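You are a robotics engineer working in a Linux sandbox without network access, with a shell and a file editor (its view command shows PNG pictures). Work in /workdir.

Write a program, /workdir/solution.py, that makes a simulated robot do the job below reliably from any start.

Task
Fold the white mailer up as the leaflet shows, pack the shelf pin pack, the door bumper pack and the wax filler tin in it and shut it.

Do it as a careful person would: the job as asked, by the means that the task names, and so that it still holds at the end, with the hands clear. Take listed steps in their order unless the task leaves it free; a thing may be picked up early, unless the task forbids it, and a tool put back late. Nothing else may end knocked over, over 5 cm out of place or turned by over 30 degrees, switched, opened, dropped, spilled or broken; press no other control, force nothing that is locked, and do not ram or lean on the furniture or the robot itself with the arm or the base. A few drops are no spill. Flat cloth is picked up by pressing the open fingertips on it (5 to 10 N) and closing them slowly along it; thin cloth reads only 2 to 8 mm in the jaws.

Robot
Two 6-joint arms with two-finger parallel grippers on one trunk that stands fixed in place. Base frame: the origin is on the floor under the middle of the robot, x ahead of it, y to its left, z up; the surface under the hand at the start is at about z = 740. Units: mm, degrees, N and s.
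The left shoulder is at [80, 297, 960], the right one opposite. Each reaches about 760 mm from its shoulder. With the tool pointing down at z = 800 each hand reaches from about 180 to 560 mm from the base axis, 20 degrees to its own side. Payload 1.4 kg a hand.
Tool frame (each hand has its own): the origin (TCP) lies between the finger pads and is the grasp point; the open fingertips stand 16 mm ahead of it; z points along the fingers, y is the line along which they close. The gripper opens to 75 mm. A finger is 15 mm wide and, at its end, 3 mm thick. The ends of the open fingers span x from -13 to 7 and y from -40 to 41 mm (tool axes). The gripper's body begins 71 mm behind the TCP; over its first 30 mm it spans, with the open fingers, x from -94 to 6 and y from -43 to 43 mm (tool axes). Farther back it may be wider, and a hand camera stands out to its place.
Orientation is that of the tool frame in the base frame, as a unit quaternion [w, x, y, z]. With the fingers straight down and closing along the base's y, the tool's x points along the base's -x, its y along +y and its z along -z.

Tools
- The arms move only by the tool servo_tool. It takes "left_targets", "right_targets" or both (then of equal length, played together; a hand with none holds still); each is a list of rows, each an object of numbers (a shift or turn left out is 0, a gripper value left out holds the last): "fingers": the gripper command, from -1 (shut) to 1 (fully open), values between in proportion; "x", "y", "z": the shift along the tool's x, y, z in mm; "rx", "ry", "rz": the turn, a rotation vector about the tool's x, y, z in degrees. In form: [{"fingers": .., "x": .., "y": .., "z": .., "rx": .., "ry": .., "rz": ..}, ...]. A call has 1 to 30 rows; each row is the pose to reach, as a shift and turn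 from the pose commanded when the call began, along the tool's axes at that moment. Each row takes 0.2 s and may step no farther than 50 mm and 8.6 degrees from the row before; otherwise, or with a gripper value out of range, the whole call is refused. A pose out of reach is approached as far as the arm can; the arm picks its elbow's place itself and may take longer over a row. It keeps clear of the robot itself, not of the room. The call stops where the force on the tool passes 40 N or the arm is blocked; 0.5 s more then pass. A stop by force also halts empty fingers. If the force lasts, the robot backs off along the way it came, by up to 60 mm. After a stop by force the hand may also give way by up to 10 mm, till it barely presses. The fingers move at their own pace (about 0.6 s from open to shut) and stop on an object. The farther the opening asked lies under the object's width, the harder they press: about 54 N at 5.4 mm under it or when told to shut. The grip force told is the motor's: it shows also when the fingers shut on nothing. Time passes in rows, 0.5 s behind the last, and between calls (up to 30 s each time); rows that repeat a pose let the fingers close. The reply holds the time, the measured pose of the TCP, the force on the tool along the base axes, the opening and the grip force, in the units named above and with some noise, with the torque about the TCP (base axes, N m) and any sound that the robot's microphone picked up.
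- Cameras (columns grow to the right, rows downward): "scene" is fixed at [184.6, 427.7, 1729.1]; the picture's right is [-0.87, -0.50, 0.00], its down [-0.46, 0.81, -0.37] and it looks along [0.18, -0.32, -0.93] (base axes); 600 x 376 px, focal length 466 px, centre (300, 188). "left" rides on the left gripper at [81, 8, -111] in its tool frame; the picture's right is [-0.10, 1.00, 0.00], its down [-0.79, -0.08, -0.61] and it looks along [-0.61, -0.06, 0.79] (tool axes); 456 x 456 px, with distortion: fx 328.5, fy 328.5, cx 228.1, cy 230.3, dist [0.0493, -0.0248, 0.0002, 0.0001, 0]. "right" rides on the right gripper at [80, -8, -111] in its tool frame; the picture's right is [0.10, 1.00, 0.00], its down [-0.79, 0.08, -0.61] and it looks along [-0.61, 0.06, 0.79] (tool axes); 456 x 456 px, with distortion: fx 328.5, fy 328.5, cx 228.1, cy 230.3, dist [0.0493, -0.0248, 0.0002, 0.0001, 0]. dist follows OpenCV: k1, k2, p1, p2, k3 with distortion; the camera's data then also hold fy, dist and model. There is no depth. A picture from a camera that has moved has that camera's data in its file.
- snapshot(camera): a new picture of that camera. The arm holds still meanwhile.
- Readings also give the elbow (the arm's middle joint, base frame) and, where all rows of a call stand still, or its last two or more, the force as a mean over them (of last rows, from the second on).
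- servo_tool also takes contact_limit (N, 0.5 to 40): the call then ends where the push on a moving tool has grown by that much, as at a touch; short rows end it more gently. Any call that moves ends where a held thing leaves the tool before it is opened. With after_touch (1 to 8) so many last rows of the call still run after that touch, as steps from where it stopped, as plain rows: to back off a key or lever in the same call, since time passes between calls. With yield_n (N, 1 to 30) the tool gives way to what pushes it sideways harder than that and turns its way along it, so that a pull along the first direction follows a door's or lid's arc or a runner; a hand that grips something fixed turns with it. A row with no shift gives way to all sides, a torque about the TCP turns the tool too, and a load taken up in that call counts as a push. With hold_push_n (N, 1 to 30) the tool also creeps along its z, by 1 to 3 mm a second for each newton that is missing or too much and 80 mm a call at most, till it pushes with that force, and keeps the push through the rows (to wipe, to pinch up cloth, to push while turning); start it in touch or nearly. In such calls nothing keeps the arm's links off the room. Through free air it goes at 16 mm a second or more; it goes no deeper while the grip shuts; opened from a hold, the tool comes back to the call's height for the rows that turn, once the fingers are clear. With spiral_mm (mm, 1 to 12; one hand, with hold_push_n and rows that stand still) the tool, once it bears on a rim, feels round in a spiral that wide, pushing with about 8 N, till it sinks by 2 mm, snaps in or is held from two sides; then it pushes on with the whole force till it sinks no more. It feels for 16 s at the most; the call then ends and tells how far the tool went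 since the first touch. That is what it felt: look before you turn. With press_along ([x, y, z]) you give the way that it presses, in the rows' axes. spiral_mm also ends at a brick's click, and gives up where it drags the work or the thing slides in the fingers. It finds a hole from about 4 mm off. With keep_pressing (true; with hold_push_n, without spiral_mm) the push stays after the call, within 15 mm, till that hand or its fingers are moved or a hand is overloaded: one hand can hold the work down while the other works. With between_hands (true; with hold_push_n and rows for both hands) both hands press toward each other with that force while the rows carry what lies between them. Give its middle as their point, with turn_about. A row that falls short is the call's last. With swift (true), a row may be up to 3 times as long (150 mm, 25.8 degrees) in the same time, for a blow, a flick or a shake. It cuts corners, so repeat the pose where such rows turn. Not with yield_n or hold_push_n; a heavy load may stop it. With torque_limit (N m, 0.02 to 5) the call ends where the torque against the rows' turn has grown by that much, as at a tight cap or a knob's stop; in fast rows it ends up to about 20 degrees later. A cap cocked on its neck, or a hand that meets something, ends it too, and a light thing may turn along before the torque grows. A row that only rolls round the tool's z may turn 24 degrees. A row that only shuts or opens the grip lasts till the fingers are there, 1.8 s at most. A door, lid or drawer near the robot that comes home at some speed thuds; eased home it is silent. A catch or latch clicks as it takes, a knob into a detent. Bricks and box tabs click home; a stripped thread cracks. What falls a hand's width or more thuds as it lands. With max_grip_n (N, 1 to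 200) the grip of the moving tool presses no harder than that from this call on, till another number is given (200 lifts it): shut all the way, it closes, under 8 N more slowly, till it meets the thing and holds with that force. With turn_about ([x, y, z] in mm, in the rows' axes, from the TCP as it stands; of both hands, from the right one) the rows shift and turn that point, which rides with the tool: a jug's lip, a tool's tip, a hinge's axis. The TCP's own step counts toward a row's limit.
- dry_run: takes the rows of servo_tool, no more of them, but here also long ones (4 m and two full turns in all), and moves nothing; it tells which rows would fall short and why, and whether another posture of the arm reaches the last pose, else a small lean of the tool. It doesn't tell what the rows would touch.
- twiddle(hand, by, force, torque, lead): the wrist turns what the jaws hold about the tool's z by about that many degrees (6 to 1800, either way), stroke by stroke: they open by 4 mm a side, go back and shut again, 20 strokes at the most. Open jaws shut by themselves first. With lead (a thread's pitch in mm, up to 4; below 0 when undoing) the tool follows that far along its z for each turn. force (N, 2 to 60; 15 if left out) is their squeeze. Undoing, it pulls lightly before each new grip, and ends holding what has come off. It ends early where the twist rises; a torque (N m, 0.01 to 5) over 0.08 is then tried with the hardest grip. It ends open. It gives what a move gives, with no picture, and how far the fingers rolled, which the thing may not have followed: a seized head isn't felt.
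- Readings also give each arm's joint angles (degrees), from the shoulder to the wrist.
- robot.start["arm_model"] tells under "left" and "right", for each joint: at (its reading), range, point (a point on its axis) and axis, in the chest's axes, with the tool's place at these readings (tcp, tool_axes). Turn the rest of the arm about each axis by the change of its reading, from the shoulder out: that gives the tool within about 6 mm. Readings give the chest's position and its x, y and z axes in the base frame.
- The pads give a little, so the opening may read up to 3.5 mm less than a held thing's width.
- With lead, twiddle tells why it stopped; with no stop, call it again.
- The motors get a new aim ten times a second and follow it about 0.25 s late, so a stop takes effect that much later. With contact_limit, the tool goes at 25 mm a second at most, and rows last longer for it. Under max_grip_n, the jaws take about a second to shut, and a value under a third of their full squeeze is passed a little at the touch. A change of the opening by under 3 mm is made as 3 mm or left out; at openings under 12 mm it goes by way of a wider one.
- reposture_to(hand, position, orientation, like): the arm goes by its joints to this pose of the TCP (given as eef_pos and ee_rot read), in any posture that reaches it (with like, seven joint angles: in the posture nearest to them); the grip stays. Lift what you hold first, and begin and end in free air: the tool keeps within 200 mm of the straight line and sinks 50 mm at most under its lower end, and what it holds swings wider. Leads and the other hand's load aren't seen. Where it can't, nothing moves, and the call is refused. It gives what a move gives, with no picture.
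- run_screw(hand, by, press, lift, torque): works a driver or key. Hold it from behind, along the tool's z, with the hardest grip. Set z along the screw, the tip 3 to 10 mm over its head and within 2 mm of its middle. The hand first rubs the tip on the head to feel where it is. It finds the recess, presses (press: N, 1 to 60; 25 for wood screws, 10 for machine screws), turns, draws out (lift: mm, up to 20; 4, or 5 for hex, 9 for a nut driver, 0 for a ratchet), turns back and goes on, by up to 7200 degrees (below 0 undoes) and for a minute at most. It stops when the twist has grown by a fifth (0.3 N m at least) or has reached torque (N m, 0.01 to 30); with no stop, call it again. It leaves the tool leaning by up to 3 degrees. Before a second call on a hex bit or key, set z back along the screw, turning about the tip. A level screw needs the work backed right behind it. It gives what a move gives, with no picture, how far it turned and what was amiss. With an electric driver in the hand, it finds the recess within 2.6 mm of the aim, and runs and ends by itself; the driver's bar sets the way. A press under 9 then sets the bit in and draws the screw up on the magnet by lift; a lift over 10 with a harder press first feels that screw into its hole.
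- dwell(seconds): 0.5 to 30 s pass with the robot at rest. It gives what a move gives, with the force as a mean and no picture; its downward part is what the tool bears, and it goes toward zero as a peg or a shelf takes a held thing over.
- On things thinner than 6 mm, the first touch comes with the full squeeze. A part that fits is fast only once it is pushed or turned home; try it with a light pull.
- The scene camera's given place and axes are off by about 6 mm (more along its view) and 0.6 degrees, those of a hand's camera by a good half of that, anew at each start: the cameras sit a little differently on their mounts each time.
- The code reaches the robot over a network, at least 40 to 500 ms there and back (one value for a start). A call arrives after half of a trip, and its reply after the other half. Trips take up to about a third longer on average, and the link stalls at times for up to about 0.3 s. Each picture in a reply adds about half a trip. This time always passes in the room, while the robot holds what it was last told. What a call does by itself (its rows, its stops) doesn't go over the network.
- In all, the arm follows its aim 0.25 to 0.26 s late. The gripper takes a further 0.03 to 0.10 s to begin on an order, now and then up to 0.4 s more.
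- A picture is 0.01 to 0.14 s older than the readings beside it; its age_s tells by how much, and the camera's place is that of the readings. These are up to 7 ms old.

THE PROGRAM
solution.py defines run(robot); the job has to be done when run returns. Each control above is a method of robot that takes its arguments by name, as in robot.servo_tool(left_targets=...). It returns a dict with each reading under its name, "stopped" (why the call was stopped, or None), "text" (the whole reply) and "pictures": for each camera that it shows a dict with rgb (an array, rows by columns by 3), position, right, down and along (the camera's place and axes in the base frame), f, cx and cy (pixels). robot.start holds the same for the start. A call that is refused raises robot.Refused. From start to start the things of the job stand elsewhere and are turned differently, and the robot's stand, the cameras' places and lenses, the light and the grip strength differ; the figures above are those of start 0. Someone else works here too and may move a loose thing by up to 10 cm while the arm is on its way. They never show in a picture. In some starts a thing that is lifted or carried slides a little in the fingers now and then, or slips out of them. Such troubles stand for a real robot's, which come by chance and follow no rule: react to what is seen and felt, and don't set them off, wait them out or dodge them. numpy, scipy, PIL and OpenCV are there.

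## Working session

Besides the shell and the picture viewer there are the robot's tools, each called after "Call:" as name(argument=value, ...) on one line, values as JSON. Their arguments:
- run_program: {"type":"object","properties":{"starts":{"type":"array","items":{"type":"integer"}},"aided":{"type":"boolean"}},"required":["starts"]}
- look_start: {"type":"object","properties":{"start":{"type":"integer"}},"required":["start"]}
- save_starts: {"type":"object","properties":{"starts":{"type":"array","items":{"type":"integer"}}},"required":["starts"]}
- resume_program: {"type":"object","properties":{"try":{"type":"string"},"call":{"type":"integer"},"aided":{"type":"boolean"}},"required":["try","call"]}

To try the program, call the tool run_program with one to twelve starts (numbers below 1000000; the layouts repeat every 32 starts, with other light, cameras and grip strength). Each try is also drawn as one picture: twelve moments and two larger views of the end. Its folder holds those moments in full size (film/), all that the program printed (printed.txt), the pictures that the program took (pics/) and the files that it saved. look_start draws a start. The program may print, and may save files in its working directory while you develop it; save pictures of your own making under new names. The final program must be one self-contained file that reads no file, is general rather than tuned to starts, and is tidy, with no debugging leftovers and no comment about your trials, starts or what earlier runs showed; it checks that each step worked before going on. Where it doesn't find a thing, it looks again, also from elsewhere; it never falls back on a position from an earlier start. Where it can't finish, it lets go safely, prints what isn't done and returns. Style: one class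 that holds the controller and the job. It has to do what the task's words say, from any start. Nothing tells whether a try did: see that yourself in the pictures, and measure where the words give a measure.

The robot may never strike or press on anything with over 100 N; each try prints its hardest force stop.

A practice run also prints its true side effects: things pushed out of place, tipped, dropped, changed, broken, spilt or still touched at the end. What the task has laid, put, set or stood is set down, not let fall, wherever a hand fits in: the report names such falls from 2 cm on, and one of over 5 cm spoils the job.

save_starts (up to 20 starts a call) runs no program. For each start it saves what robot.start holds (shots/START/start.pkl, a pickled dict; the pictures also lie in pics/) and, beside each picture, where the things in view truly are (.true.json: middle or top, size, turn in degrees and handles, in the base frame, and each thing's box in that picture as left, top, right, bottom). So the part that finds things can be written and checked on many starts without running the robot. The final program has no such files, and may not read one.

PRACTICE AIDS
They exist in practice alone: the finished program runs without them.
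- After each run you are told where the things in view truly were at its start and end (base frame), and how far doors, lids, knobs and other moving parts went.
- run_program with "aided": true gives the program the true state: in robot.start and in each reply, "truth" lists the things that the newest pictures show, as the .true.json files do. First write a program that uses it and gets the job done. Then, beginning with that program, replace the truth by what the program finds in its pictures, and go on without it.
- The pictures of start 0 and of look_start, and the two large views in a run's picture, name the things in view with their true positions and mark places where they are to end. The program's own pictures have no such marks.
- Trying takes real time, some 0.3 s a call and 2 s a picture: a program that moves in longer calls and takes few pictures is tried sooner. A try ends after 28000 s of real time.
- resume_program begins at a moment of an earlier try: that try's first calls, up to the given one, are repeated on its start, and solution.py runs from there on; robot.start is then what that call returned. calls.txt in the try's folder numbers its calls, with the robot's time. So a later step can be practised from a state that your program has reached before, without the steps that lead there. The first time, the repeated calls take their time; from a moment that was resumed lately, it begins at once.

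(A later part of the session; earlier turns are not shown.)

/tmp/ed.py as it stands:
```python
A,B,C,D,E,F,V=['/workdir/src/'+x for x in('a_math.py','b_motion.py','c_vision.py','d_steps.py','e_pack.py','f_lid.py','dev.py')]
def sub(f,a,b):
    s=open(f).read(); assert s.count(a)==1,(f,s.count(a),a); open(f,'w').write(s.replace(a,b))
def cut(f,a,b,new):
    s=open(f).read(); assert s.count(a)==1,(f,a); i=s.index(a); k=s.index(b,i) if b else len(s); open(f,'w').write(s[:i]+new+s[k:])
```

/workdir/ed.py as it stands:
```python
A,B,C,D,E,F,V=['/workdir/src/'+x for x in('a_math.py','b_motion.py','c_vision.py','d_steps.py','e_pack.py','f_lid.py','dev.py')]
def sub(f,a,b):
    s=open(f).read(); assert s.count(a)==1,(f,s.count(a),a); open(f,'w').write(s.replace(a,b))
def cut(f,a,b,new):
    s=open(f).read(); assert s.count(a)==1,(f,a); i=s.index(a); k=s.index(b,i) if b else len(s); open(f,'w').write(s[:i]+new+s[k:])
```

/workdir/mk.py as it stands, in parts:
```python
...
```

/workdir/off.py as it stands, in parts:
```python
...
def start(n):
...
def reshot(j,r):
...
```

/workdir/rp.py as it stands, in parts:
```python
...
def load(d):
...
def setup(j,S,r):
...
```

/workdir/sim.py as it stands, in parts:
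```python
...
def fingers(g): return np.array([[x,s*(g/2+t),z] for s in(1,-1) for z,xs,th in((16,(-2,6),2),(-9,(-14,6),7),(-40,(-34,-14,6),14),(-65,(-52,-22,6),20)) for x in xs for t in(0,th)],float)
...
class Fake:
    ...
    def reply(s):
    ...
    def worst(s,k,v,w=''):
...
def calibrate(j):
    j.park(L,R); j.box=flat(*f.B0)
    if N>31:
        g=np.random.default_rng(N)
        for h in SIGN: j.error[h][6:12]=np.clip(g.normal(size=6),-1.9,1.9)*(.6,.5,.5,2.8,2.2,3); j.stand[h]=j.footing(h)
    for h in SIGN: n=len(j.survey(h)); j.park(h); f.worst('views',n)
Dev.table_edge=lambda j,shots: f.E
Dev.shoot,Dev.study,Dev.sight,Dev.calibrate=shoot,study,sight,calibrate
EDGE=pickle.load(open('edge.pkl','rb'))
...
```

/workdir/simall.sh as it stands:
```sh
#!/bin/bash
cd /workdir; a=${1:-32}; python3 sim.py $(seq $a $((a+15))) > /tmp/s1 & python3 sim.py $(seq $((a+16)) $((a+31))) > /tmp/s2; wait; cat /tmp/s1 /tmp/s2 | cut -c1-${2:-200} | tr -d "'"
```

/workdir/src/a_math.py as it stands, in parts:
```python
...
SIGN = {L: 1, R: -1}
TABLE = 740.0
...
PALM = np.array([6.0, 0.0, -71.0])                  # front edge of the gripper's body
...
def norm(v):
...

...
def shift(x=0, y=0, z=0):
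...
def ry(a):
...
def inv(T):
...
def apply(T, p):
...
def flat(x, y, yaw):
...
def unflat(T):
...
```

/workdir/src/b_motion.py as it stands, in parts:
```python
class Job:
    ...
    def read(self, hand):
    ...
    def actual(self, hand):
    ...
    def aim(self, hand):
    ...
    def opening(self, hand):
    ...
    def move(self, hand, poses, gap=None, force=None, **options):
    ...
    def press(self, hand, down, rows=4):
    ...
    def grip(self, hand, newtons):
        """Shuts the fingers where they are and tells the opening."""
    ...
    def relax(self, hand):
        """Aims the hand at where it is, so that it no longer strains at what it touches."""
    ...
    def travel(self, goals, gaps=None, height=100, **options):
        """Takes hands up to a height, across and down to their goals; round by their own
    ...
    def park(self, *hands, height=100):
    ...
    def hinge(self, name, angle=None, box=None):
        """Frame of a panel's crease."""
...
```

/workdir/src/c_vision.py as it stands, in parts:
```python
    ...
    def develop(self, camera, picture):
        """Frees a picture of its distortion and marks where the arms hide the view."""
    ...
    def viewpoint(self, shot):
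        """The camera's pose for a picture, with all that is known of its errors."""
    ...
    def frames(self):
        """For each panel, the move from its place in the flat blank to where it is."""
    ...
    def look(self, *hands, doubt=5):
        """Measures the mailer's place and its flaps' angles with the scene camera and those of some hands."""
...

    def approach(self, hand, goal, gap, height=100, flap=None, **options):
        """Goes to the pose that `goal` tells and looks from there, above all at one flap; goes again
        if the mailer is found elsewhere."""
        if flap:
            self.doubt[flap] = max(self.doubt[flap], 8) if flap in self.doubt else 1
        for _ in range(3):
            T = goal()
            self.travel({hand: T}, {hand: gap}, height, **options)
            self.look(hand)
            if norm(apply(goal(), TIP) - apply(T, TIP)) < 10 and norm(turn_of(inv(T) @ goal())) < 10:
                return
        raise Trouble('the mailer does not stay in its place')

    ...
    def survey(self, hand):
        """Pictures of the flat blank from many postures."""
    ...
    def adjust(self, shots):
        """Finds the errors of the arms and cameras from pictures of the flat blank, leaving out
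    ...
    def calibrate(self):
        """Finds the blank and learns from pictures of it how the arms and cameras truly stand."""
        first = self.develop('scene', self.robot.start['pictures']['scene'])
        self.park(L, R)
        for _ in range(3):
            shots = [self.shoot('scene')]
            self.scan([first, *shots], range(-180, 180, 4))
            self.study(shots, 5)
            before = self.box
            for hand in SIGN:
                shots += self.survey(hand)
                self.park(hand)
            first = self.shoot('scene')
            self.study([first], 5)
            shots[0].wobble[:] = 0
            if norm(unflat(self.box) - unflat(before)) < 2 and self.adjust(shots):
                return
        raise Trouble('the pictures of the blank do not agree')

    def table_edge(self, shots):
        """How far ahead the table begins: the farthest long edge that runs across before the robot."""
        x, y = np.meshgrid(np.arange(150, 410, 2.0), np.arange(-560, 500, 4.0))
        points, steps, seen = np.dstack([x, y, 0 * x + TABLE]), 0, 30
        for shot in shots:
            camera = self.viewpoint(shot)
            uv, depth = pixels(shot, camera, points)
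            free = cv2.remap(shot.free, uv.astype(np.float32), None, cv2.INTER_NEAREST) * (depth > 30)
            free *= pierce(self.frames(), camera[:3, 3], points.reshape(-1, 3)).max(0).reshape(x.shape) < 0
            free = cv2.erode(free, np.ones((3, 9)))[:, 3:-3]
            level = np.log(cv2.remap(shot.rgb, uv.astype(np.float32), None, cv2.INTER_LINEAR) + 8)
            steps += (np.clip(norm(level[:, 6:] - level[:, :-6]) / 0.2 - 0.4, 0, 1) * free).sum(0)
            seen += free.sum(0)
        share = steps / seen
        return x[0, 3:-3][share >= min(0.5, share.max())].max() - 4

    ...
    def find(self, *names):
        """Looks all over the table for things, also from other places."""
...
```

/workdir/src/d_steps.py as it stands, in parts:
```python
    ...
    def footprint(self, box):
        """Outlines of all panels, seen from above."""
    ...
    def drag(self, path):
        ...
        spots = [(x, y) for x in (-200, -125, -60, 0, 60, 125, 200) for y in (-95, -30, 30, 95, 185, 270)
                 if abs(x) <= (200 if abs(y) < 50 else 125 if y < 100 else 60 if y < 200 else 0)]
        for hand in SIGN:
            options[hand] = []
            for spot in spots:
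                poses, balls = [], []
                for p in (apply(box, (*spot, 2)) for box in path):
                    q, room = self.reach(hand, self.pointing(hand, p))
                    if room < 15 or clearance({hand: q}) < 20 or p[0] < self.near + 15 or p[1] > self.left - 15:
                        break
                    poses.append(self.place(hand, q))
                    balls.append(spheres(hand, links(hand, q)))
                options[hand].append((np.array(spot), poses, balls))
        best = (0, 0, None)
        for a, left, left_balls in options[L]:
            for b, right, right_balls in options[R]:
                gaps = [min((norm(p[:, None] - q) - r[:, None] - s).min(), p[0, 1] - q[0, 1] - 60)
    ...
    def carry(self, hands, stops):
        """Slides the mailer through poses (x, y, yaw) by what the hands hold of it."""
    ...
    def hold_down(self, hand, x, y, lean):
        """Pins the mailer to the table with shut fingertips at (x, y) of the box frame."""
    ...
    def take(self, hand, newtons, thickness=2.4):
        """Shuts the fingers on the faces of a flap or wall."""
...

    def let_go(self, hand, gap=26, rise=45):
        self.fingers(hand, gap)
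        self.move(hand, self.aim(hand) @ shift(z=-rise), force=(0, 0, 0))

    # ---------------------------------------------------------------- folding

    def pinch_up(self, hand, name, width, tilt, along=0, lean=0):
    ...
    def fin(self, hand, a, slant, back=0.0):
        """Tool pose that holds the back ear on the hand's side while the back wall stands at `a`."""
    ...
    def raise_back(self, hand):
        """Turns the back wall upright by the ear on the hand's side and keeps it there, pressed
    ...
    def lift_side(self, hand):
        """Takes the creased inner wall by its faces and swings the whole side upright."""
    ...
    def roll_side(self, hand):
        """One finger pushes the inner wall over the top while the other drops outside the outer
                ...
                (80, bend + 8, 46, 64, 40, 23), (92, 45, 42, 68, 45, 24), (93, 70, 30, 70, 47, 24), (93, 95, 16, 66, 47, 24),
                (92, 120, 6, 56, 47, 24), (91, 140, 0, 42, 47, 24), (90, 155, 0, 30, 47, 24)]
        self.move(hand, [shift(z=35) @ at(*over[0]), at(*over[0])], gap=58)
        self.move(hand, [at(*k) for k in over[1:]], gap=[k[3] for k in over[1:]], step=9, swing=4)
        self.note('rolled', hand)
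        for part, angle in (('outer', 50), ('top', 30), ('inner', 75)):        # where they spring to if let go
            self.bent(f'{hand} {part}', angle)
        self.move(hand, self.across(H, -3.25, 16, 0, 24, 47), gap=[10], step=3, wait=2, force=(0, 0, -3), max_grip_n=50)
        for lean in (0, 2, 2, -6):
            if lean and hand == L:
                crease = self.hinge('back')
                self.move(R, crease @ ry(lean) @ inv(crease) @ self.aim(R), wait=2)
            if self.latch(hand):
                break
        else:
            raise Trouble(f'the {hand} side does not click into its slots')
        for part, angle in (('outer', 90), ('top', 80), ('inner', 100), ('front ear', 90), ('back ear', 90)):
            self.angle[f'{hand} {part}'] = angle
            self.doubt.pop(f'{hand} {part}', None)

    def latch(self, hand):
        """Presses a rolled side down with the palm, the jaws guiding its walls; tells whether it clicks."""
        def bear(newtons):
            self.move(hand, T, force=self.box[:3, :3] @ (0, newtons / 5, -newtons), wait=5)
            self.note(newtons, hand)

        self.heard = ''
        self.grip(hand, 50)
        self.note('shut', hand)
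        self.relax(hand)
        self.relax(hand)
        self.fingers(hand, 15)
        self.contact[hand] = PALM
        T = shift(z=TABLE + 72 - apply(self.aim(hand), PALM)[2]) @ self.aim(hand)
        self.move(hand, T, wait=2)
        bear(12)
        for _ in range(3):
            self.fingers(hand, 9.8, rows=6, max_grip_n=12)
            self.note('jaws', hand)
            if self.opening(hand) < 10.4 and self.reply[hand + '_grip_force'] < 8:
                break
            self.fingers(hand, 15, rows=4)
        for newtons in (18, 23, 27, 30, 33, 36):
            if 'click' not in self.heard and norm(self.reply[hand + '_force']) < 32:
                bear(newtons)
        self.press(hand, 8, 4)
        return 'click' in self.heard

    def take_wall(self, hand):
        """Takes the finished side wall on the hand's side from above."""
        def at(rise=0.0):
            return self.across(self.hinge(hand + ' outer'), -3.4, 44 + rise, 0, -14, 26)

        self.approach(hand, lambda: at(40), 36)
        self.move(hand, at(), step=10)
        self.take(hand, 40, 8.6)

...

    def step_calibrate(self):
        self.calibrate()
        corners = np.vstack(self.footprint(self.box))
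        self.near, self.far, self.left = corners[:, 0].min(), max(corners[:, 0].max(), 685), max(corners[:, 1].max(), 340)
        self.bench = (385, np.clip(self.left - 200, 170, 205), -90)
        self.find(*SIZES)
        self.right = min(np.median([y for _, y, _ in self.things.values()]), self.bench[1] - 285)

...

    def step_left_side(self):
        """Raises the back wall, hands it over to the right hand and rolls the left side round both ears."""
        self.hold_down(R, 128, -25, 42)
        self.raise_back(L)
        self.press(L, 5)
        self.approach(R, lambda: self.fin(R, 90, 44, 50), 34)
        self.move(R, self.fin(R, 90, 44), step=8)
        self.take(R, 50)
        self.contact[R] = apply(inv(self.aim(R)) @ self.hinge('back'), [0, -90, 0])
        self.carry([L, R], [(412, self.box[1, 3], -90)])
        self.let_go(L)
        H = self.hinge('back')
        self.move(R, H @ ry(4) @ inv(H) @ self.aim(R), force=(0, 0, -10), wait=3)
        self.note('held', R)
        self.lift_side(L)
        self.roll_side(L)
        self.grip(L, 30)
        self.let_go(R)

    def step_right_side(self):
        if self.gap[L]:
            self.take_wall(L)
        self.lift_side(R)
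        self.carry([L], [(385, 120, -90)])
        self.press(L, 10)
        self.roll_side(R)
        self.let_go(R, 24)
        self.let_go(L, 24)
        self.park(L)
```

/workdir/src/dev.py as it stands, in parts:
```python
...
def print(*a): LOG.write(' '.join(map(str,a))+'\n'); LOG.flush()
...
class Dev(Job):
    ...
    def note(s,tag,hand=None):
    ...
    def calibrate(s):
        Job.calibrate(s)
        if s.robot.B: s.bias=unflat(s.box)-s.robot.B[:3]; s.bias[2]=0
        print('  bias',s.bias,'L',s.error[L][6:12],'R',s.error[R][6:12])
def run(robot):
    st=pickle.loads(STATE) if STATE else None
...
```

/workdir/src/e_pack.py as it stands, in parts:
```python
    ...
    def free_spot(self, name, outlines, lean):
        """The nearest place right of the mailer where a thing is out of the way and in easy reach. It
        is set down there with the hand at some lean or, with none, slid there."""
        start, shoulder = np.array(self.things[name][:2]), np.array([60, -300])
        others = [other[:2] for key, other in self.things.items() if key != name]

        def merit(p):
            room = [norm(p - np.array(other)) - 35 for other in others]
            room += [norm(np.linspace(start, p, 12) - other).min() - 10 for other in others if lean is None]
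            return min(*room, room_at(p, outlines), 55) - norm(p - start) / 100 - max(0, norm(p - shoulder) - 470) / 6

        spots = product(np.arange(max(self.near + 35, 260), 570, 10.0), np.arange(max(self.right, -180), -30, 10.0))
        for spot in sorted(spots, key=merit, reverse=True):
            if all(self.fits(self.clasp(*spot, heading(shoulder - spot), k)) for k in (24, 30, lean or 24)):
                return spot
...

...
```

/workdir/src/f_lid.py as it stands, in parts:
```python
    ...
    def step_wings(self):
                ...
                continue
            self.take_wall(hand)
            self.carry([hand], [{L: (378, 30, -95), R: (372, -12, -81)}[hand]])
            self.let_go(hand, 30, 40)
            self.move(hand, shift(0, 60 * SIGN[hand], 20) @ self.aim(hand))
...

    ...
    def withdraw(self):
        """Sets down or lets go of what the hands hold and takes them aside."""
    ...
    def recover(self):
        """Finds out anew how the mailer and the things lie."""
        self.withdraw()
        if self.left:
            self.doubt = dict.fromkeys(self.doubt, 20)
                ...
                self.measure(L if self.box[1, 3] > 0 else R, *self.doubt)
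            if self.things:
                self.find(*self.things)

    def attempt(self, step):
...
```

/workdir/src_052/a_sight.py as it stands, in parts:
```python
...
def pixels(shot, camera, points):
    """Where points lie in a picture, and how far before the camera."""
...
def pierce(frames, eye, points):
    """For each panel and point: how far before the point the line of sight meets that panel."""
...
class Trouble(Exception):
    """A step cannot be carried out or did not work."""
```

```bash
cd /workdir && python3 mk.py && cat off.py && cat > /tmp/te2.py <<'E'
import sys; sys.path.insert(0,'/workdir')
from rp import *
EE=pickle.load(open('/workdir/edge.pkl','rb'))
def prof(self,shots):
        x, y = np.meshgrid(np.arange(150, 410, 2.0), np.arange(-560, 500, 4.0))
        points, steps, seen = np.dstack([x, y, 0 * x + TABLE]), 0, 30
        for shot in shots:
            camera = self.viewpoint(shot)
            uv, depth = pixels(shot, camera, points)
            free = cv2.remap(shot.free, uv.astype(np.float32), None, cv2.INTER_NEAREST) * (depth > 30)
            free *= pierce(self.frames(), camera[:3, 3], points.reshape(-1, 3)).max(0).reshape(x.shape) < 0
            free = cv2.erode(free, np.ones((3, 9)))[:, 3:-3]
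            level = np.log(cv2.remap(shot.rgb, uv.astype(np.float32), None, cv2.INTER_LINEAR) + 8)
            steps += (np.clip(norm(level[:, 6:] - level[:, :-6]) / 0.2 - 0.4, 0, 1) * free).sum(0)
            seen += free.sum(0)
        share = steps / seen
        X=x[0,3:-3]
        pk=[i for i in range(len(X)) if share[i]==share[max(0,i-6):i+7].max() and share[i]>.3]
        return ' '.join(f'{X[i]:.0f}:{share[i]:.2f}({seen[i]})' for i in pk)
for n in range(32):
    j,st,th=start(n); m=th['white mailer']; j.box=flat(*m['centre'][:2],m['yaw'])
    sh=[j.develop(c,p) for c,p in st['pictures'].items()]; print(n,EE[n],prof(j,sh))
for d in sorted(glob.glob('/workdir/runs/053*')):
    j,S,T,G=load(d.split('/')[-1]); n=int(d.split('start')[1])
    if G:
        sh=setup(j,S,G[0]); al=[reshot(j,S[i]) for i in S if i[0]<=G[0]['ids'][-1][0]]
        print(n,EE[n%32],prof(j,sh),'| all',prof(j,al))
E
time python3 /tmp/te2.py
```

```text
# offline access to the sources
import glob,pickle,json,time,sys
exec(''.join(open(f).read() for f in sorted(glob.glob('/workdir/src/[a-f]_*.py'))))
np.set_printoptions(precision=1,suppress=True,linewidth=200)
def start(n):
    st=pickle.load(open(f'/workdir/shots/{n}/start.pkl','rb'))
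    th={t['name']:t for g in glob.glob(f'/workdir/shots/{n}/pics/*.true.json') for t in json.load(open(g))['things']}
    return Job(SimpleNamespace(start=st)),st,th
def draw(j,shot,S=1,text=''):
    im=np.clip(shot.rgb[...,::-1],0,255).astype(np.uint8).copy(); im[shot.free==0]=im[shot.free==0]*np.array([.8,.8,1])+np.array([0,0,0])
    cs,_=cv2.findContours(shot.free,cv2.RETR_LIST,cv2.CHAIN_APPROX_NONE); cv2.drawContours(im,cs,-1,(160,0,160),1)
    im=cv2.resize(im,None,fx=S,fy=S,interpolation=cv2.INTER_CUBIC)
    C=j.viewpoint(shot); o,P,g=visible_edges(j.frames(),shot,C)
    if len(o):
        uv=pixels(shot,C,P)[0]; off,cl,fr=steps_near(shot,uv,unit(g@C[:3,:2]),6); met=((abs(off)<2)&(cl>.1)).any(1)
        for p,m,f in zip(uv,met,fr):
            if f: cv2.circle(im,tuple((((p+.5)*S-.5)*8).round().astype(int).tolist()),10,(0,220,0) if m else (0,0,255),-1,cv2.LINE_AA,3)
    cv2.putText(im,text,(3,14),0,.5,(0,255,255),1)
    return im
def sheet(ims,cols,out='/workdir/v/a.png',scale=1):
    h=max(i.shape[0] for i in ims); w=max(i.shape[1] for i in ims); M=np.zeros((h*-(-len(ims)//cols),w*cols,3),np.uint8)
    for k,i in enumerate(ims): M[k//cols*h:k//cols*h+i.shape[0],k%cols*w:k%cols*w+i.shape[1]]=i
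    cv2.imwrite(out,cv2.resize(M,None,fx=scale,fy=scale,interpolation=cv2.INTER_AREA))
def records(d):
    f=open(f'/workdir/runs/{d}/rec.pkl','rb'); out=[]
    while True:
        try: out.append(pickle.load(f))
        except EOFError: return out
def reshot(j,r):
    j.reply=r['reply']; j.sent=r['sent']; j.bracket=r['bracket']; s=j.develop(r['cam'],{**r['p'],'rgb':cv2.imdecode(r['p']['rgb'],1)}); s.r=r; s.id=r['id']; return s
0 200.0 156:0.33(151) 186:0.79(160) 338:0.44(154)
1 250 176:0.84(191) 178:0.84(191) 244:0.78(147) 326:0.37(127)
2 250.0 162:0.77(133) 260:0.63(167)
3 250 156:0.41(175) 176:0.78(152) 258:0.50(177) 306:0.33(132)
4 300.0 160:0.75(189) 302:0.84(389) 364:0.32(343) 388:0.42(333)
5 200.0 166:0.84(182) 168:0.84(182) 170:0.84(182) 202:0.74(181) 302:0.42(182) 348:0.44(251)
6 200.0 162:0.70(167) 200:0.83(175)
7 250.0 158:0.80(156) 188:0.33(146) 248:0.57(131) 272:0.41(191)
8 300.0 156:0.39(135) 298:0.86(232) 340:0.34(253) 378:0.44(181)
9 350.0 156:0.71(115) 324:0.54(279) 340:0.55(276)
10 300.0 160:0.68(151) 270:0.48(156) 308:0.58(157) 398:0.35(125)
11 200.0 186:0.82(163) 212:0.77(171)
12 250.0 156:0.77(184) 244:0.78(143) 338:0.36(147)
13 350 168:0.79(177) 350:0.70(221)
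14 250.0 156:0.82(177) 248:0.82(358) 340:0.49(321) 392:0.41(313)
15 300.0 164:0.79(210) 282:0.36(310) 308:0.57(335) 372:0.41(346)
16 250.0 184:0.85(195) 258:0.83(176) 378:0.35(228)
17 300.0 156:0.72(201) 214:0.30(222) 298:0.83(379)
18 300.0 178:0.82(169) 310:0.59(306)
19 300.0 288:0.73(121)
20 200.0 202:0.75(123)
21 300.0 160:0.81(215) 302:0.71(379) 364:0.48(313) 392:0.51(301)
22 250.0 156:0.68(133) 250:0.78(142) 320:0.32(150)
23 200.0 156:0.77(129) 202:0.74(128) 308:0.45(109) 350:0.33(121) 376:0.31(147)
24 250 162:0.67(145) 206:0.31(149) 256:0.82(185)
25 350 156:0.68(95) 370:0.56(199)
26 350.0 156:0.46(199) 352:0.50(285)
27 250.0 162:0.85(221) 250:0.82(174) 318:0.39(253) 338:0.37(241) 386:0.33(249)
28 250.0 166:0.75(169) 216:0.32(179) 262:0.77(135)
29 300.0 162:0.71(103) 164:0.71(103) 194:0.62(107) 296:0.77(239) 376:0.39(161) 398:0.40(163)
30 200.0 158:0.78(161) 198:0.74(126) 294:0.30(132)
31 250.0 156:0.83(233) 252:0.79(175) 314:0.40(233) 338:0.39(241) 378:0.45(213)
64 200.0 162:0.78(237) 206:0.86(243) 266:0.45(285) 294:0.48(288) 334:0.56(266) | all 156:0.74(1127) 204:0.90(1181) 270:0.34(839) 294:0.39(858) 312:0.31(705) 338:0.47(704)
66 250.0 156:0.79(248) 250:0.90(314) 314:0.47(259) 338:0.43(245) 380:0.43(227) | all 156:0.85(958) 252:0.94(1096) 338:0.39(573) 378:0.39(627)
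68 300.0 156:0.81(256) 302:0.90(318) 366:0.43(231) 390:0.40(215) | all 156:0.90(976) 302:0.95(1310) 366:0.36(860) 388:0.36(839)
71 250.0 156:0.68(105) 252:0.80(154) 314:0.47(150) 336:0.48(138) 382:0.44(108) | all 156:0.72(659) 252:0.93(850) 386:0.44(260)
72 300.0 156:0.77(257) 230:0.32(298) 302:0.87(346) 366:0.40(267) 386:0.36(272) | all 156:0.77(915) 230:0.33(1143) 300:0.88(1517) 366:0.34(1010) 386:0.36(956)
74 300.0 158:0.72(217) 204:0.32(245) 298:0.86(242) 364:0.31(204) 396:0.32(191) | all 158:0.80(914) 254:0.31(1261) 302:0.89(905) 358:0.32(610) 394:0.34(653)
77 350 160:0.80(236) 352:0.89(262) | all 160:0.87(892) 352:0.91(1020)
84 200.0 164:0.79(144) 206:0.80(156) 260:0.33(237) 290:0.36(238) 332:0.41(249) 388:0.30(235) | all 160:0.63(856) 204:0.91(847) 290:0.35(725) 332:0.42(779)
85 300.0 156:0.76(254) 252:0.33(325) 268:0.33(327) 302:0.90(316) 362:0.52(260) 390:0.44(241) | all 156:0.82(947) 302:0.96(1259) 362:0.45(678) 390:0.39(694)
88 250 162:0.79(168) 244:0.82(201) 320:0.35(178) 342:0.35(178) | all 158:0.74(1061) 250:0.85(750)
93 300.0 156:0.83(233) 274:0.35(328) 304:0.90(311) 364:0.49(288) 390:0.46(267) | all 156:0.93(898) 306:0.96(1220) 364:0.42(1123) 390:0.43(1018)
real	0m10.394s
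user	0m9.953s
sys	0m1.167s
```

```bash
cd /workdir && for s in 71 74 93; do echo "#$s"; awk '/== left_side/,/== pack/' runs/053_start$s/log.txt | grep -E '\] (rolled|shut|jaws|[0-9][0-9] [lr] |held)|click' | cut -c1-110 | head -60; done
```

```text
#71
[343] held r [89 29 23] e[0 -9 -10] F[-4 1 12] g2.0/58 B(414,234,-90,0) back:87 rbe:89
[359] rolled l [-81 30 32] e[0 6 5] F[1 1 3] g28.2/0 lt:10 li:138 lo:90 lfe:90
[362] shut l [-89 20 13] e[1 -4 -5] F[2 1 2] g8.2/45 lt:58 li:122
[367] 12 l [-87 18 13] e[2 -1 -2] F[-1 1 3] g15.3/1 B(416,234,-91,0) lt:52 li:120
[368] jaws l [-88 17 12] e[1 -2 -3] F[0 1 2] g8.5/22 lt:59
[370] jaws l [-87 17 12] e[2 -3 -3] F[-1 2 4] g10.5/1
[372] jaws l [-89 16 11] e[0 -4 -3] F[0 1 4] g8.8/8
[374] 18 l [-86 15 10] e[3 -4 -4] F[1 2 10] g15.0/0 li:114
[375] 23 l [-86 14 9] e[3 -5 -6] F[0 2 12] g15.0/0 lt:61
[376] 27 l [-87 13 8] e[2 -7 -7] F[1 2 14] g15.0/0 li:112
[377] 30 l [-86 12 6] e[3 -8 -8] F[1 2 17] g15.0/0 lt:64 li:110
[378] 33 l [-87 10 5] e[2 -10 -10] F[1 1 17] g15.0/0
[379] 36 l [-85 10 3] e[4 -10 -11] F[0 1 22] g15.0/0 lt:71 li:103
[382] shut l [-89 16 10] e[0 -4 -4] F[1 1 4] g8.5/46 lt:69 li:111 back:86
[387] 12 l [-85 14 10] e[4 -3 -3] F[0 1 4] g14.6/0 lt:62
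[388] jaws l [-88 13 10] e[1 -4 -3] F[0 1 4] g8.5/44 B(414,233,-90,0) lt:66 li:114
[390] jaws l [-88 12 9] e[1 -4 -4] F[-1 1 6] g9.2/3
[391] 18 l [-89 11 8] e[0 -5 -5] F[1 0 8] g9.2/2 li:113
[392] 23 l [-87 10 7] e[2 -6 -6] F[-1 3 9] g9.2/3 lt:68
[393] 27 l [-89 9 5] e[0 -7 -7] F[0 2 13] g9.2/3 lt:70 li:110
[394] 30 l [-88 8 5] e[1 -8 -8] F[0 2 15] g9.2/3
[395] 33 l [-87 6 3] e[2 -10 -10] F[1 2 17] g9.2/3 lt:74 li:107
[396] 36 l [-88 6 2] e[1 -10 -11] F[2 1 18] g9.2/3 lt:78 li:102
[399] shut l [-88 12 8] e[1 -5 -5] F[0 4 2] g8.5/45 back:84
[404] 12 l [-88 9 7] e[0 -3 -4] F[-1 0 5] g14.6/0 lt:72 li:107
[405] jaws l [-88 8 7] e[0 -4 -4] F[0 0 5] g11.6/0 lbe:90 lt:74 li:105 front:89
[407] jaws l [-88 8 7] e[0 -4 -4] F[-1 0 5] g9.5/3
[408] 18 l [-87 7 6] e[1 -5 -5] F[0 1 7] g9.5/3
[409] 23 l [-87 7 5] e[1 -5 -7] F[0 2 10] g9.5/3 lt:76
[410] 27 l [-88 5 3] e[-1 -7 -8] F[0 2 10] g9.5/3 lt:79 li:101
  [411] !!  click, click
[411] 30 l [-87 4 2] e[1 -8 -9] F[0 3 14] g9.5/3
#74
[331] held r [89 37 31] e[0 -1 -2] F[-2 0 11] g2.0/54 B(413,172,-91,0) back:85
[347] rolled l [-81 33 35] e[0 9 8] F[1 0 3] g28.5/1 lo:90 lt:10 li:138
[351] shut l [-91 30 21] e[-1 6 4] F[2 2 4] g8.2/48 lt:58 li:121
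[356] 12 l [-88 31 18] e[2 1 1] F[-1 -5 15] g15.2/0 lfe:90 lt:72 li:101
[357] jaws l [-89 31 18] e[2 1 1] F[0 -4 17] g14.0/10 li:103
[359] jaws l [-89 31 18] e[2 1 1] F[-1 -4 17] g14.0/9
[361] jaws l [-89 31 18] e[2 1 1] F[0 -4 17] g13.7/9 lt:71
[363] 18 l [-89 31 18] e[1 0 1] F[0 -5 22] g13.7/7
[364] 23 l [-88 30 17] e[3 -1 0] F[-1 -7 27] g13.7/7
[365] 27 l [-89 28 14] e[2 -2 -3] F[-1 -4 27] g13.7/7
[366] 30 l [-90 27 13] e[1 -4 -5] F[0 -4 29] g13.7/7
[367] 33 l [-90 27 13] e[0 -4 -5] F[-2 -7 34] g13.7/6
[370] shut l [-89 31 19] e[2 1 1] F[1 -5 12] g8.6/54 back:83 li:110
[375] 12 l [-89 32 19] e[1 0 0] F[-1 -4 14] g15.6/1 li:103
[376] jaws l [-89 33 19] e[1 0 0] F[-2 -6 17] g12.9/10 lfe:92 lt:69 li:106 lbe:91
[378] jaws l [-88 32 19] e[2 0 1] F[0 -3 17] g14.4/10 lfe:90 lt:72 li:102
[380] jaws l [-88 33 19] e[2 0 1] F[-1 -3 17] g14.4/9
[382] 18 l [-88 32 19] e[2 0 0] F[0 -3 22] g14.0/8
[383] 23 l [-88 32 18] e[2 -1 0] F[-1 -4 26] g14.0/8
[384] 27 l [-89 29 15] e[1 -3 -4] F[-1 -5 28] g14.0/7
[385] 30 l [-90 28 13] e[0 -4 -5] F[-1 -6 30] g14.0/7
[386] 33 l [-88 28 13] e[2 -4 -5] F[-1 -6 33] g14.0/7
[389] shut l [-89 33 19] e[0 1 1] F[0 -2 13] g8.6/53 B(415,171,-91,0) lt:70 li:110
[394] 12 l [-89 34 19] e[1 0 0] F[0 -5 15] g14.4/0 li:104 lbe:90
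[395] jaws l [-89 34 19] e[2 0 0] F[0 -5 16] g13.3/9 li:105
[397] jaws l [-88 34 20] e[2 0 1] F[0 -4 16] g13.7/12 li:103
[399] jaws l [-89 34 20] e[2 0 1] F[0 -5 18] g13.3/12
[401] 18 l [-89 34 19] e[2 0 0] F[0 -4 22] g13.3/11
[402] 23 l [-88 33 19] e[2 -1 0] F[1 -7 26] g16.0/0 lt:72
[403] 27 l [-88 31 15] e[2 -3 -4] F[1 -6 27] g16.0/0
[404] 30 l [-89 30 14] e[1 -4 -5] F[0 -9 29] g16.0/0
[405] 33 l [-89 30 14] e[1 -4 -5] F[0 -7 31] g16.0/0 li:102
[406] 36 l [-88 30 14] e[2 -4 -5] F[-1 -7 32] g16.0/0
[409] shut l [-90 35 20] e[1 1 1] F[1 -2 9] g8.6/54 lt:73 back:88 rbe:88 li:107
  [414] !!  click, click
[414] 12 l [-90 36 20] e[-1 0 -1] F[0 -2 12] g14.4/0 lt:81 li:99
[415] jaws l [-90 36 19] e[-1 0 -1] F[-1 -4 15] g12.1/2 lt:82
[417] jaws l [-89 36 19] e[0 0 -1] F[-1 -2 11] g10.1/4 li:97
[439] rolled r [77 24 32] e[-4 0 5] F[-1 1 2] g32.0/0 rfe:90 ri:136 ro:90 rt:11 rbe:90
[442] shut r [87 26 24] e[-3 2 6] F[-1 -1 7] g8.2/38 ri:122 rt:58
[447] 12 r [85 26 18] e[-1 0 2] F[0 -2 15] g14.4/1 ri:114 rt:59
[448] jaws r [86 26 18] e[0 1 1] F[2 -1 16] g10.1/3 ri:110 rt:69
[449] 18 r [87 26 17] e[1 0 0] F[2 -4 21] g10.5/3
[450] 23 r [88 25 15] e[2 -1 -1] F[1 -4 25] g10.1/3
[451] 27 r [90 23 11] e[4 -2 -5] F[1 -5 28] g10.1/2
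[452] 30 r [90 23 11] e[4 -2 -6] F[2 -6 27] g10.1/3
[453] 33 r [90 23 10] e[4 -3 -6] F[1 -6 28] g10.1/2
[454] 36 r [89 24 11] e[3 -2 -5] F[2 -5 27] g10.1/2
[456] shut r [87 27 18] e[1 2 2] F[1 -2 12] g8.6/43 back:87
[461] 12 r [85 28 18] e[-2 -1 1] F[-1 -2 14] g14.4/0 ri:106
[463] jaws r [86 30 19] e[-1 1 1] F[1 -4 14] g9.8/1 B(382,119,-89,0) ri:108 rt:71
  [464] !!  click, click
[464] 18 r [86 29 17] e[-1 1 -1] F[-2 -3 20] g9.4/1 ri:99 rt:81 back:88
#93
[425] held r [94 39 24] e[5 1 -10] F[2 -1 9] g2.1/59 B(415,219,-91,0) back:85 lbe:82
[445] rolled l [-80 22 32] e[1 -2 5] F[1 0 2] g30.4/1 lo:90 lbe:90 lt:10 li:138
[448] shut l [-90 19 17] e[0 -5 0] F[1 -2 7] g8.3/45 lfe:90 lt:59 li:120
[453] 12 l [-89 20 16] e[2 0 1] F[1 -4 16] g15.1/0 B(417,219,-92,0) rbe:89 lt:72 li:102
[454] jaws l [-88 20 16] e[3 0 1] F[-1 -4 18] g13.8/10 li:103
[456] jaws l [-88 20 16] e[3 0 1] F[-1 -5 18] g13.8/9 lt:70
[458] jaws l [-89 20 16] e[3 0 1] F[-1 -4 19] g13.5/8
[460] 18 l [-90 20 16] e[1 0 0] F[-1 -4 22] g13.5/7
[461] 23 l [-89 19 14] e[3 -1 -1] F[0 -6 26] g13.5/7
[462] 27 l [-88 16 11] e[4 -4 -4] F[0 -4 27] g13.3/7
[463] 30 l [-88 15 10] e[3 -5 -5] F[-1 -5 32] g13.3/6
[464] 33 l [-88 15 10] e[4 -5 -5] F[-1 -5 31] g13.3/6
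[465] 36 l [-89 15 10] e[2 -5 -6] F[0 -7 33] g13.3/6
[468] shut l [-90 20 17] e[1 1 2] F[-1 -5 16] g8.6/44 back:83 li:110
[473] 12 l [-90 22 17] e[2 0 1] F[0 -4 14] g14.6/0 li:103
[474] jaws l [-90 22 17] e[2 0 1] F[-1 -3 17] g12.5/13 li:106
[476] jaws l [-91 22 17] e[1 0 1] F[0 -4 17] g12.0/10 lt:69
[478] jaws l [-91 22 17] e[1 0 1] F[-1 -3 14] g10.7/8 li:109
[480] 18 l [-89 22 17] e[3 0 1] F[0 -4 19] g14.8/1 lt:71 li:103
[481] 23 l [-90 20 15] e[2 -1 -1] F[1 -7 25] g14.8/1
[482] 27 l [-89 19 13] e[3 -3 -3] F[0 -5 28] g14.8/1
[483] 30 l [-88 18 11] e[4 -4 -5] F[-1 -5 29] g14.8/1
[484] 33 l [-89 18 11] e[3 -4 -5] F[0 -8 32] g14.8/1
[487] shut l [-91 23 18] e[1 1 2] F[0 -3 12] g8.6/43 lt:70 li:110
[492] 12 l [-90 23 18] e[2 -1 1] F[0 -4 15] g14.8/1 back:83 li:105
[494] jaws l [-90 25 18] e[2 1 1] F[-1 -4 16] g9.6/3 lt:68 li:112
[495] 18 l [-90 24 17] e[2 1 0] F[0 -5 22] g9.4/2 lt:71 li:109
[496] 23 l [-91 23 16] e[1 -1 -1] F[0 -5 25] g9.4/2 lt:72 li:108
[497] 27 l [-90 21 14] e[2 -2 -3] F[0 -5 24] g9.6/3 back:83 lt:76 li:104
[498] 30 l [-90 20 11] e[2 -4 -6] F[1 -5 26] g9.6/3 lt:79 li:101
  [499] !!  click, click
[499] 33 l [-89 20 11] e[3 -4 -6] F[-1 -6 29] g9.6/3
[520] rolled r [79 26 32] e[-2 2 5] F[-2 1 2] g28.9/1 rfe:90 ro:90 rt:10 ri:139 rbe:90
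[523] shut r [87 27 27] e[-3 3 9] F[-1 -3 10] g8.1/59 rt:57 ri:122 back:86
[528] 12 r [85 27 17] e[-3 -1 0] F[0 -1 14] g15.3/0 ri:115
[529] jaws r [88 27 15] e[0 -1 -2] F[0 -2 12] g9.9/1 rt:74 ri:106
  [530] !!  click, click
[530] 18 r [88 26 13] e[0 -2 -3] F[-1 -3 19] g9.6/0 rt:80 ri:100
```

```bash
cd /workdir && cp -r src src_053 && python3 - <<'E'
from ed import *
# table edge
sub(C,"        return x[0, 3:-3][share >= min(0.5, share.max())].max() - 4","        return x[0, 3:-3][share >= min(0.68, share.max())].max() - 4")
sub(C,"""            if norm(unflat(self.box) - unflat(before)) < 2 and self.adjust(shots):
                return
""","""            if norm(unflat(self.box) - unflat(before)) < 2 and self.adjust(shots):
                return shots
""")
sub(C,'''"""Finds the blank and learns from pictures of it how the arms and cameras truly stand."""''','''"""Finds the blank and learns from pictures of it how the arms and cameras truly stand; tells the pictures."""''')
sub(V,"""        Job.calibrate(s)
""","""        shots=Job.calibrate(s)
""")
sub(V,"""s.error[R][6:12])
""","""s.error[R][6:12],'edge',s.table_edge(shots)); return shots
""")
cut(D,"    def step_calibrate(self):","        self.bench = (385, np.clip","""    def step_calibrate(self):
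        self.near = self.table_edge(self.calibrate())
        corners = np.vstack(self.footprint(self.box))
        self.far, self.left = max(corners[:, 0].max(), 685), max(corners[:, 1].max(), 340)
""")
sub(E,"np.arange(max(self.near + 35, 260), 570, 10.0)","np.arange(max(self.near + 45, 260), 570, 10.0)")
sub(D,"p[0] < self.near + 15","p[0] < self.near + 18")
# let go
sub(D,"""    def let_go(self, hand, gap=26, rise=45):
        self.fingers(hand, gap)
        self.move(hand, self.aim(hand) @ shift(z=-rise), force=(0, 0, 0))
""","""    def let_go(self, hand, gap=26, rise=45):
        if norm(self.force[hand]):
            self.relax(hand)
        self.fingers(hand, gap)
        self.move(hand, self.aim(hand) @ shift(z=-rise))
""")
# latch
cut(D,"        for lean in (0, 2, 2, -6):","        for part, angle in (('outer', 90)","""        for tries, lean in enumerate((0, 0, 2, 2, -6)):
            if lean and hand == L:
                crease = self.hinge('back')
                self.move(R, crease @ ry(lean) @ inv(crease) @ self.aim(R), wait=2)
            if self.latch(hand, tries % 2):
                break
        else:
            raise Trouble(f'the {hand} side does not click into its slots')
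""")
cut(D,"    def latch(self, hand):","    def take_wall(self",'''    def latch(self, hand, squeezed):
        """Presses a rolled side down with the palm while the jaws guide its walls, just wide
        enough or lightly squeezing; tells whether it clicks."""
        def bear(newtons):
            sunk = apply(self.actual(hand), PALM)[2] - apply(T, PALM)[2]
            self.move(hand, shift(z=sunk) @ T, force=self.box[:3, :3] @ (0, newtons / 5, -newtons), wait=5)
            self.note(newtons, hand)

        self.heard = ''
        self.grip(hand, 50)
        self.note('shut', hand)
        self.relax(hand)
        self.relax(hand)
        self.fingers(hand, 15, 3)
        self.contact[hand] = PALM
        T = shift(*self.box[:3, 1] * (-36 - apply(inv(self.box) @ self.aim(hand), PALM)[1])) @ self.aim(hand)
        bear(6)
        for tries in range(5):
            if tries:
                self.fingers(hand, 15, 4)
            self.fingers(hand, 0 if squeezed else 9.8, 8 if squeezed else 6, max_grip_n=4 if squeezed else 14)
            self.note('jaws', hand)
            if self.opening(hand) < 10.5 and self.reply[hand + '_grip_force'] < 10:
                break
        for newtons in (13, 18, 22, 25, 28, 31, 34, 37):
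            if 'click' not in self.heard and norm(self.reply[hand + '_force']) < 31:
                bear(newtons)
        self.press(hand, 8, 4)
        return 'click' in self.heard

''')
cut(D,"    def step_left_side(self):",None,'''    def step_left_side(self):
        """Raises the back wall, hands it over to the right hand and rolls the left side round both ears."""
        if self.angle[L + ' outer'] == 90:
            return
        self.hold_down(R, 128, -25, 42)
        self.raise_back(L)
        self.press(L, 5)
        self.approach(R, lambda: self.fin(R, 90, 44, 50), 34, doubt=12)
        self.move(R, self.fin(R, 90, 44), step=8)
        self.take(R, 50)
        self.contact[R] = apply(inv(self.aim(R)) @ self.hinge('back'), [0, -90, 0])
        self.carry([L, R], [(412, self.bench[1], -90)])
        self.let_go(L)
        H = self.hinge('back')
        self.move(R, H @ ry(4) @ inv(H) @ self.aim(R), force=(0, 0, -10), wait=3)
        self.note('held', R)
        self.lift_side(L)
        self.roll_side(L)
        self.grip(L, 30)
        self.let_go(R)

    def step_right_side(self):
        """Holds the mailer by its finished side and rolls the other."""
        if self.angle[R + ' outer'] == 90:
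            return
        if self.gap[L]:
            self.take_wall(L)
        self.lift_side(R)
        self.carry([L], [(max(385, self.near + 50), 120, -90)])
        self.press(L, 10)
        self.roll_side(R)
        self.let_go(R, 24)
        self.let_go(L, 24)
        self.park(L)
''')
sub(C,"def approach(self, hand, goal, gap, height=100, flap=None, **options):","def approach(self, hand, goal, gap, height=100, flap=None, doubt=5, **options):")
sub(C,"""            self.travel({hand: T}, {hand: gap}, height, **options)
            self.look(hand)
""","""            self.travel({hand: T}, {hand: gap}, height, **options)
            self.look(hand, doubt=doubt)
""")
sub(F,"""            if self.things:
                self.find(*self.things)
""","""            self.withdraw()
""")
sub(F,"""            self.carry([hand], [{L: (378, 30, -95), R: (372, -12, -81)}[hand]])
""","""            x, y, yaw = {L: (378, 30, -95), R: (372, -12, -81)}[hand]
            self.carry([hand], [(max(x, self.near + 42), y, yaw)])
""")
E
python3 - <<'E'
s=open('/workdir/sim.py').read()
s=s.replace("    for h in SIGN: n=len(j.survey(h)); j.park(h); f.worst('views',n)\n","    for h in SIGN: n=len(j.survey(h)); j.park(h); f.worst('views',n)\n    return []\n")
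open('/workdir/sim.py','w').write(s)
E
python3 mk.py && time ./simall.sh 32 170
```

```text
#32 ok 916 y 205 fetch [(door, 280, -50), (wax, 430, -80), (wax, 360, -80)]
#33 ok 862 y 170 fetch [(shel, 475, -123)]
#34 ok 880 y 170 fetch [(shel, 535, -38), (shel, 385, -78)]
#35 ok 861 y 205 fetch [(door, 335, -50)]
   calibrate    views 5 (calibrate:79 );
#36 ok 923 y 205 fetch [(shel, 475, -80), (door, 565, -80), (shel, 485, -80)]
#37 ok 883 y 205 fetch [(shel, 380, -78)]
#38 ok 893 y 205 fetch [(shel, 400, -80), (door, 490, -80), (wax, 300, -70)]
   calibrate    views 5 (calibrate:79 );
#39 ok 858 y 205 fetch [(door, 475, -86)]
#40 ok 844 y 196 fetch []
#41 ok 878 y 170 fetch [(door, 455, -160)]
   wings        lean -5 (fold_wing:1598 ); panel -0 (fold_wing:1598 r tuck body);
#42 ok 854 y 170 fetch []
#43 ok 847 y 171 fetch []
   wings        panel -1 (fold_wing:1601 l tuck body);
#44 ok 863 y 204 fetch [(door, 295, -54)]
#45 ok 880 y 170 fetch [(door, 495, -137), (wax, 495, -127)]
   wings        panel 1 (fold_wing:1598 l tuck body);
#46 ok 934 y 205 fetch [(door, 545, -80), (wax, 455, -70), (wax, 365, -80)]
#47 ok 894 y 205 fetch [(door, 475, -91)]
   wings        lean -5 (fold_wing:1598 );
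   lid          lean -4 (step_lid:1659 );
#48 ok 846 y 203 fetch []
#49   [112] TROUBLE there is no room to fold the blank @ step_clear:1340 FAIL 540 y 171 fetch [(door, 345, -94), (door, 345, -94), (door, 345, -94), (door, 345, -
#50 ok 865 y 170 fetch []
#51 ok 890 y 170 fetch [(shel, 535, -50), (shel, 475, -90)]
#52 ok 847 y 170 fetch []
#53 ok 898 y 205 fetch [(shel, 375, -80), (door, 465, -70), (door, 385, -80)]
#54 ok 908 y 205 fetch [(wax, 525, -80), (shel, 295, -60)]
   wings        clear 1 (pin:1583 );
#55 ok 844 y 170 fetch []
   calibrate    views 4 (calibrate:79 );
#56 ok 861 y 170 fetch []
#57 ok 869 y 170 fetch [(door, 515, -149)]
   wings        panel 1 (fold_wing:1598 r tuck body);
#58 ok 916 y 205 fetch [(shel, 495, -82), (shel, 495, -82)]
   wings        lean -4 (fold_wing:1598 ); panel -1 (fold_wing:1598 l tuck body);
   lid          lean -5 (step_lid:1659 );
#59 ok 904 y 205 fetch [(door, 545, -80), (shel, 485, -80), (door, 485, -80)]
#60 ok 863 y 170 fetch [(door, 505, -150)]
   wings        panel -1 (fold_wing:1601 l tuck body);
#61 ok 926 y 205 fetch [(shel, 475, -80), (door, 555, -80), (wax, 355, -80), (shel, 485, -80)]
   front_ears   clear -0 (twist_in:1178 );
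   wings        panel -1 (fold_wing:1601 l tuck body);
#62 ok 850 y 170 fetch []
#63 ok 871 y 205 fetch [(door, 515, -88)]
   calibrate    views 5 (calibrate:79 );
real	1m58.542s
user	3m53.899s
sys	0m0.247s
```

```bash
cd /workdir && grep -h -E "left the tool|thud" runs/053*/log.txt | cut -c1-100 | sed 's/[0-9]\+/N/g' | sort | uniq -c; for s in 68 72 74; do echo "#$s"; awk '/== pack/,/== wings/' runs/053_start$s/log.txt | cut -c1-130 | grep -v look | head -30; done; awk '/== lid/,0' runs/053_start74/log.txt | cut -c1-150
```

```text
      1   [N] !!  thud
      3   [N] !! stopped in row N (left hand): the held thing left the tool; the comma 
     12   [N] !! stopped in row N (left hand): the held thing left the tool; the comman 
      6   [N] !! stopped in row N (right hand): the held thing left the tool; the comma 
#68
== pack [437] t=720
[443] sight shel [469. -71. 118.] e[-4.  1. -1.]
[443] sight door [559. -81. 114.] e[-1.  1.  0.]
[443] sight wax  [ 381. -121.    0.] e[-1.  2.  0.]
[443] fetch shelf pin pack to (np.float64(328.09710693359375), np.float64(-50.0)) by [] 
[445] sight shel [470. -68. 120.] e[-3.  4.  1.]
[448] drawn r [172 -79 15] e[2 -15 -3] F[0 3 6] g0.0/8
[453] sight shel [325. -49. 122.] e[3. 2. 1.]
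[453] shelf pin pack (212, 30) 
[455] sight shel [319. -51. 120.] e[-3. -0. -1.]
[458] sight shel [325. -49. 122.] e[3. 2. 1.]
[458] shelf pin pack (212, 30) 
[460] sight shel [319. -51. 120.] e[-3. -0. -1.]
[463] sight shel [325. -49. 122.] e[3. 2. 1.]
[463] shelf pin pack (212, 30) 
[465] sight shel [319. -51. 120.] e[-3. -0. -1.]
[468] sight shel [325. -49. 122.] e[3. 2. 1.]
[468] shelf pin pack (212, 30) 
[470] sight shel [319. -51. 122.] e[-3. -0.  1.]
[475] gripped r [175 -63 2] e[5 -1 -3] F[1 1 3] g44.1/15
[484] down r [-45 5 13] e[-3 0 1] F[0 0 1] g44.1/15
[487] sight shel [396. 169.  92.] e[12.  1. -1.]
   items shel [-45.  10.  12.] -179 t0 door [211. 177.   8.] 22 t0 wax  [246.  -3.   9.] -111 t0
[489] door bumper pack (204, 24) 
[491] sight door [559. -80. 114.] e[-1.  2.  0.]
[496] gripped r [206 174 1] e[-2 -3 -4] F[-1 1 2] g41.0/16
[505] down r [25 -19 16] e[1 0 6] F[0 0 0] g41.0/16 lid:-2
[508] sight door NONE 
   items shel [-45.   9.  12.] -179 t0 door [ 28. -18.  11.] 89 t0 wax  [246.  -4.   9.] -111 t0
[510] wax filler tin (np.float64(-150.8545464323783), 36) 
#72
== pack [404] t=764
[410] sight shel [ 576. -115.   98.] e[-0.  2.  1.]
[410] sight door [ 355. -131.  -51.] e[ 183. -265.  -25.] FIX
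[410] sight wax  NONE 
[413] sight wax  [ 365. -209.    0.] e[ 1.  4. -0.]
[413] shelf pin pack (188, 30) 
[415] sight shel [ 575. -116.   98.] e[-1.  1.  1.]
[420] gripped r [246 189 1] e[-1 -2 -4] F[0 0 2] g44.1/11
[429] down r [-41 4 11] e[1 -1 -1] F[-2 1 0] g44.1/11
[432] sight shel [391. 169.  90.] e[ 7.  1. -1.]
   items shel [-41.   5.  12.] -180 t0 door [258. -28.   8.] 38 t0 wax  [340. -21.   9.] -6 t0
[434] door bumper pack (np.float64(-141.0), 24) 
[436] sight door [ 355. -129.  130.] e[0. 2. 1.]
[441] gripped r [255 -34 0] e[1 -5 -5] F[1 -1 2] g41.1/12
[450] down r [23 -21 10] e[-1 -2 1] F[0 -1 1] g41.0/12
[453] sight door [363. 109.   0.] e[ 2.  3. -1.]
   items shel [-40.   6.  12.] 179 t0 door [ 22. -18.  11.] 90 t0 wax  [340. -20.   9.] -6 t0
[455] wax filler tin (np.float64(-163.38696662407688), 36) 
[457] sight wax  [ 365. -211.    0.] e[ 1.  2. -0.]
[462] gripped r [341 -21 2] e[4 -2 -3] F[0 0 2] g0.0/0
[466] sight wax  [ 455. -181.    0.] e[ 1.  2. -0.]
[466] wax filler tin (np.float64(-163.23424107622918), 36) 
[468] sight wax  [ 455. -182.    0.] e[ 1.  1. -0.]
[473] gripped r [309 70 2] e[0 -2 -3] F[1 0 1] g47.3/13
[482] down r [35 34 11] e[-1 -2 1] F[0 0 2] g47.3/12
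[485] sight wax  [419.  94.   0.] e[ 7.  1. -0.]
   items shel [-41.   6.  12.] 179 t0 door [ 22. -17.  11.] 90 t0 wax  [35. 32. 12.] -21 t0
== wings [487] t=894
#74
== pack [471] t=792
[477] sight shel [ 617. -179.   78.] e[-3.  1.  0.]
[477] sight door [ 500. -166.  116.] e[-1.  1.  2.]
[477] sight wax  NONE 
[480] sight wax  [ 376. -252.    0.] e[-0.  3.  0.]
[480] shelf pin pack (168, 30) 
[482] sight shel [ 618. -177.   78.] e[-2.  3.  0.]
[487] gripped r [300 242 2] e[1 -1 -3] F[-2 1 3] g43.7/15
[496] down r [-40 2 10] e[2 -3 -2] F[0 0 0] g43.7/16
[499] sight shel [386. 161.  88.] e[ 6.  1. -2.]
   items shel [-38.   5.  12.] -180 t0 door [289. 126.   8.] -156 t0 wax  [377.   1.   9.] 61 t0
[501] door bumper pack (206, 24) 
[503] sight door [ 500. -167.  114.] e[-1.  0.  0.]
[508] gripped r [286 122 0] e[-1 -3 -5] F[0 0 4] g41.0/15
[517] down r [27 -20 11] e[3 -1 2] F[0 0 0] g41.0/15 lid:-2
[520] sight door [361.  95.   0.] e[1. 4. 0.]
   items shel [-38.   5.  12.] -180 t0 door [ 31. -15.  11.] -90 t0 wax  [377.   1.   9.] 61 t0
[522] wax filler tin (np.float64(-171.36286858492923), 36) 
[524] sight wax  [ 376. -253.    0.] e[-0.  2.  0.]
[529] gripped r [373 -2 2] e[0 -4 -3] F[0 0 1] g47.6/16
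[538] down r [35 37 11] e[-1 2 1] F[0 0 1] g47.6/16 B(380,118,-88,0)
[541] sight wax  [424.  84.   0.] e[6. 1. 0.]
   items shel [-38.   4.  12.] -180 t0 door [ 30. -15.  11.] -90 t0 wax  [37. 35. 12.] 50 t0
== wings [543] t=891
== lid [623] t=1023
[627] (14, np.float64(51.87037730756774), np.float64(-20.993050055719262), 11) l [4 24 208] e[4 7 7] F[1 2 2] g39.0/0 lid:10 tuck:51
  [628] !! stopped in row 19 (left hand): the held thing left the tool; the comma 
[629] (18, 140, 36) l [5 28 159] e[5 7 12] F[-1 -1 6] g25.7/2 lid:11 tuck:130
[630] (36, 124, 36) l [5 4 144] e[5 11 11] F[1 3 3] g35.9/2 lid:25 tuck:124
[633] (62, 115, 36) l [2 -32 103] e[2 -1 6] F[1 1 1] g40.2/2 B(370,33,-93,0) lid:57 tuck:113
[634] (74, 112, 36) l [1 -41 75] e[1 -5 -1] F[0 1 2] g40.2/3 lid:75 tuck:106
[636] closed in l [-3 -38 73] e[-5 -10 -9] F[0 -2 1] g40.2/2 B(374,37,-94,0) lid:77 tuck:101
[637] released l [-7 -42 80] e[-9 -1 -6] F[-1 -1 0] g59.3/0
[638] down l [-6 -46 65] e[-8 -2 -5] F[1 0 3] g59.3/0 lid:90 tuck:90
[639] 7 l [-8 -45 63] e[-9 0 -7] F[-1 -2 8] g59.3/0
[640] 12 l [-8 -45 63] e[-10 -1 -8] F[-1 -2 12] g58.9/0
[641] 20 l [-10 -44 61] e[-12 0 -9] F[-1 -3 21] g58.9/0 lid:92 tuck:88
[646] look step_lid LOST e[-4.1 -3.9  1.1] lid=90(-2~5) 
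[648] look step_lid 0.95 e[ 3.2 -1.2  0.2] lid=95(+0~2)? 
== end [648] t=1072
```

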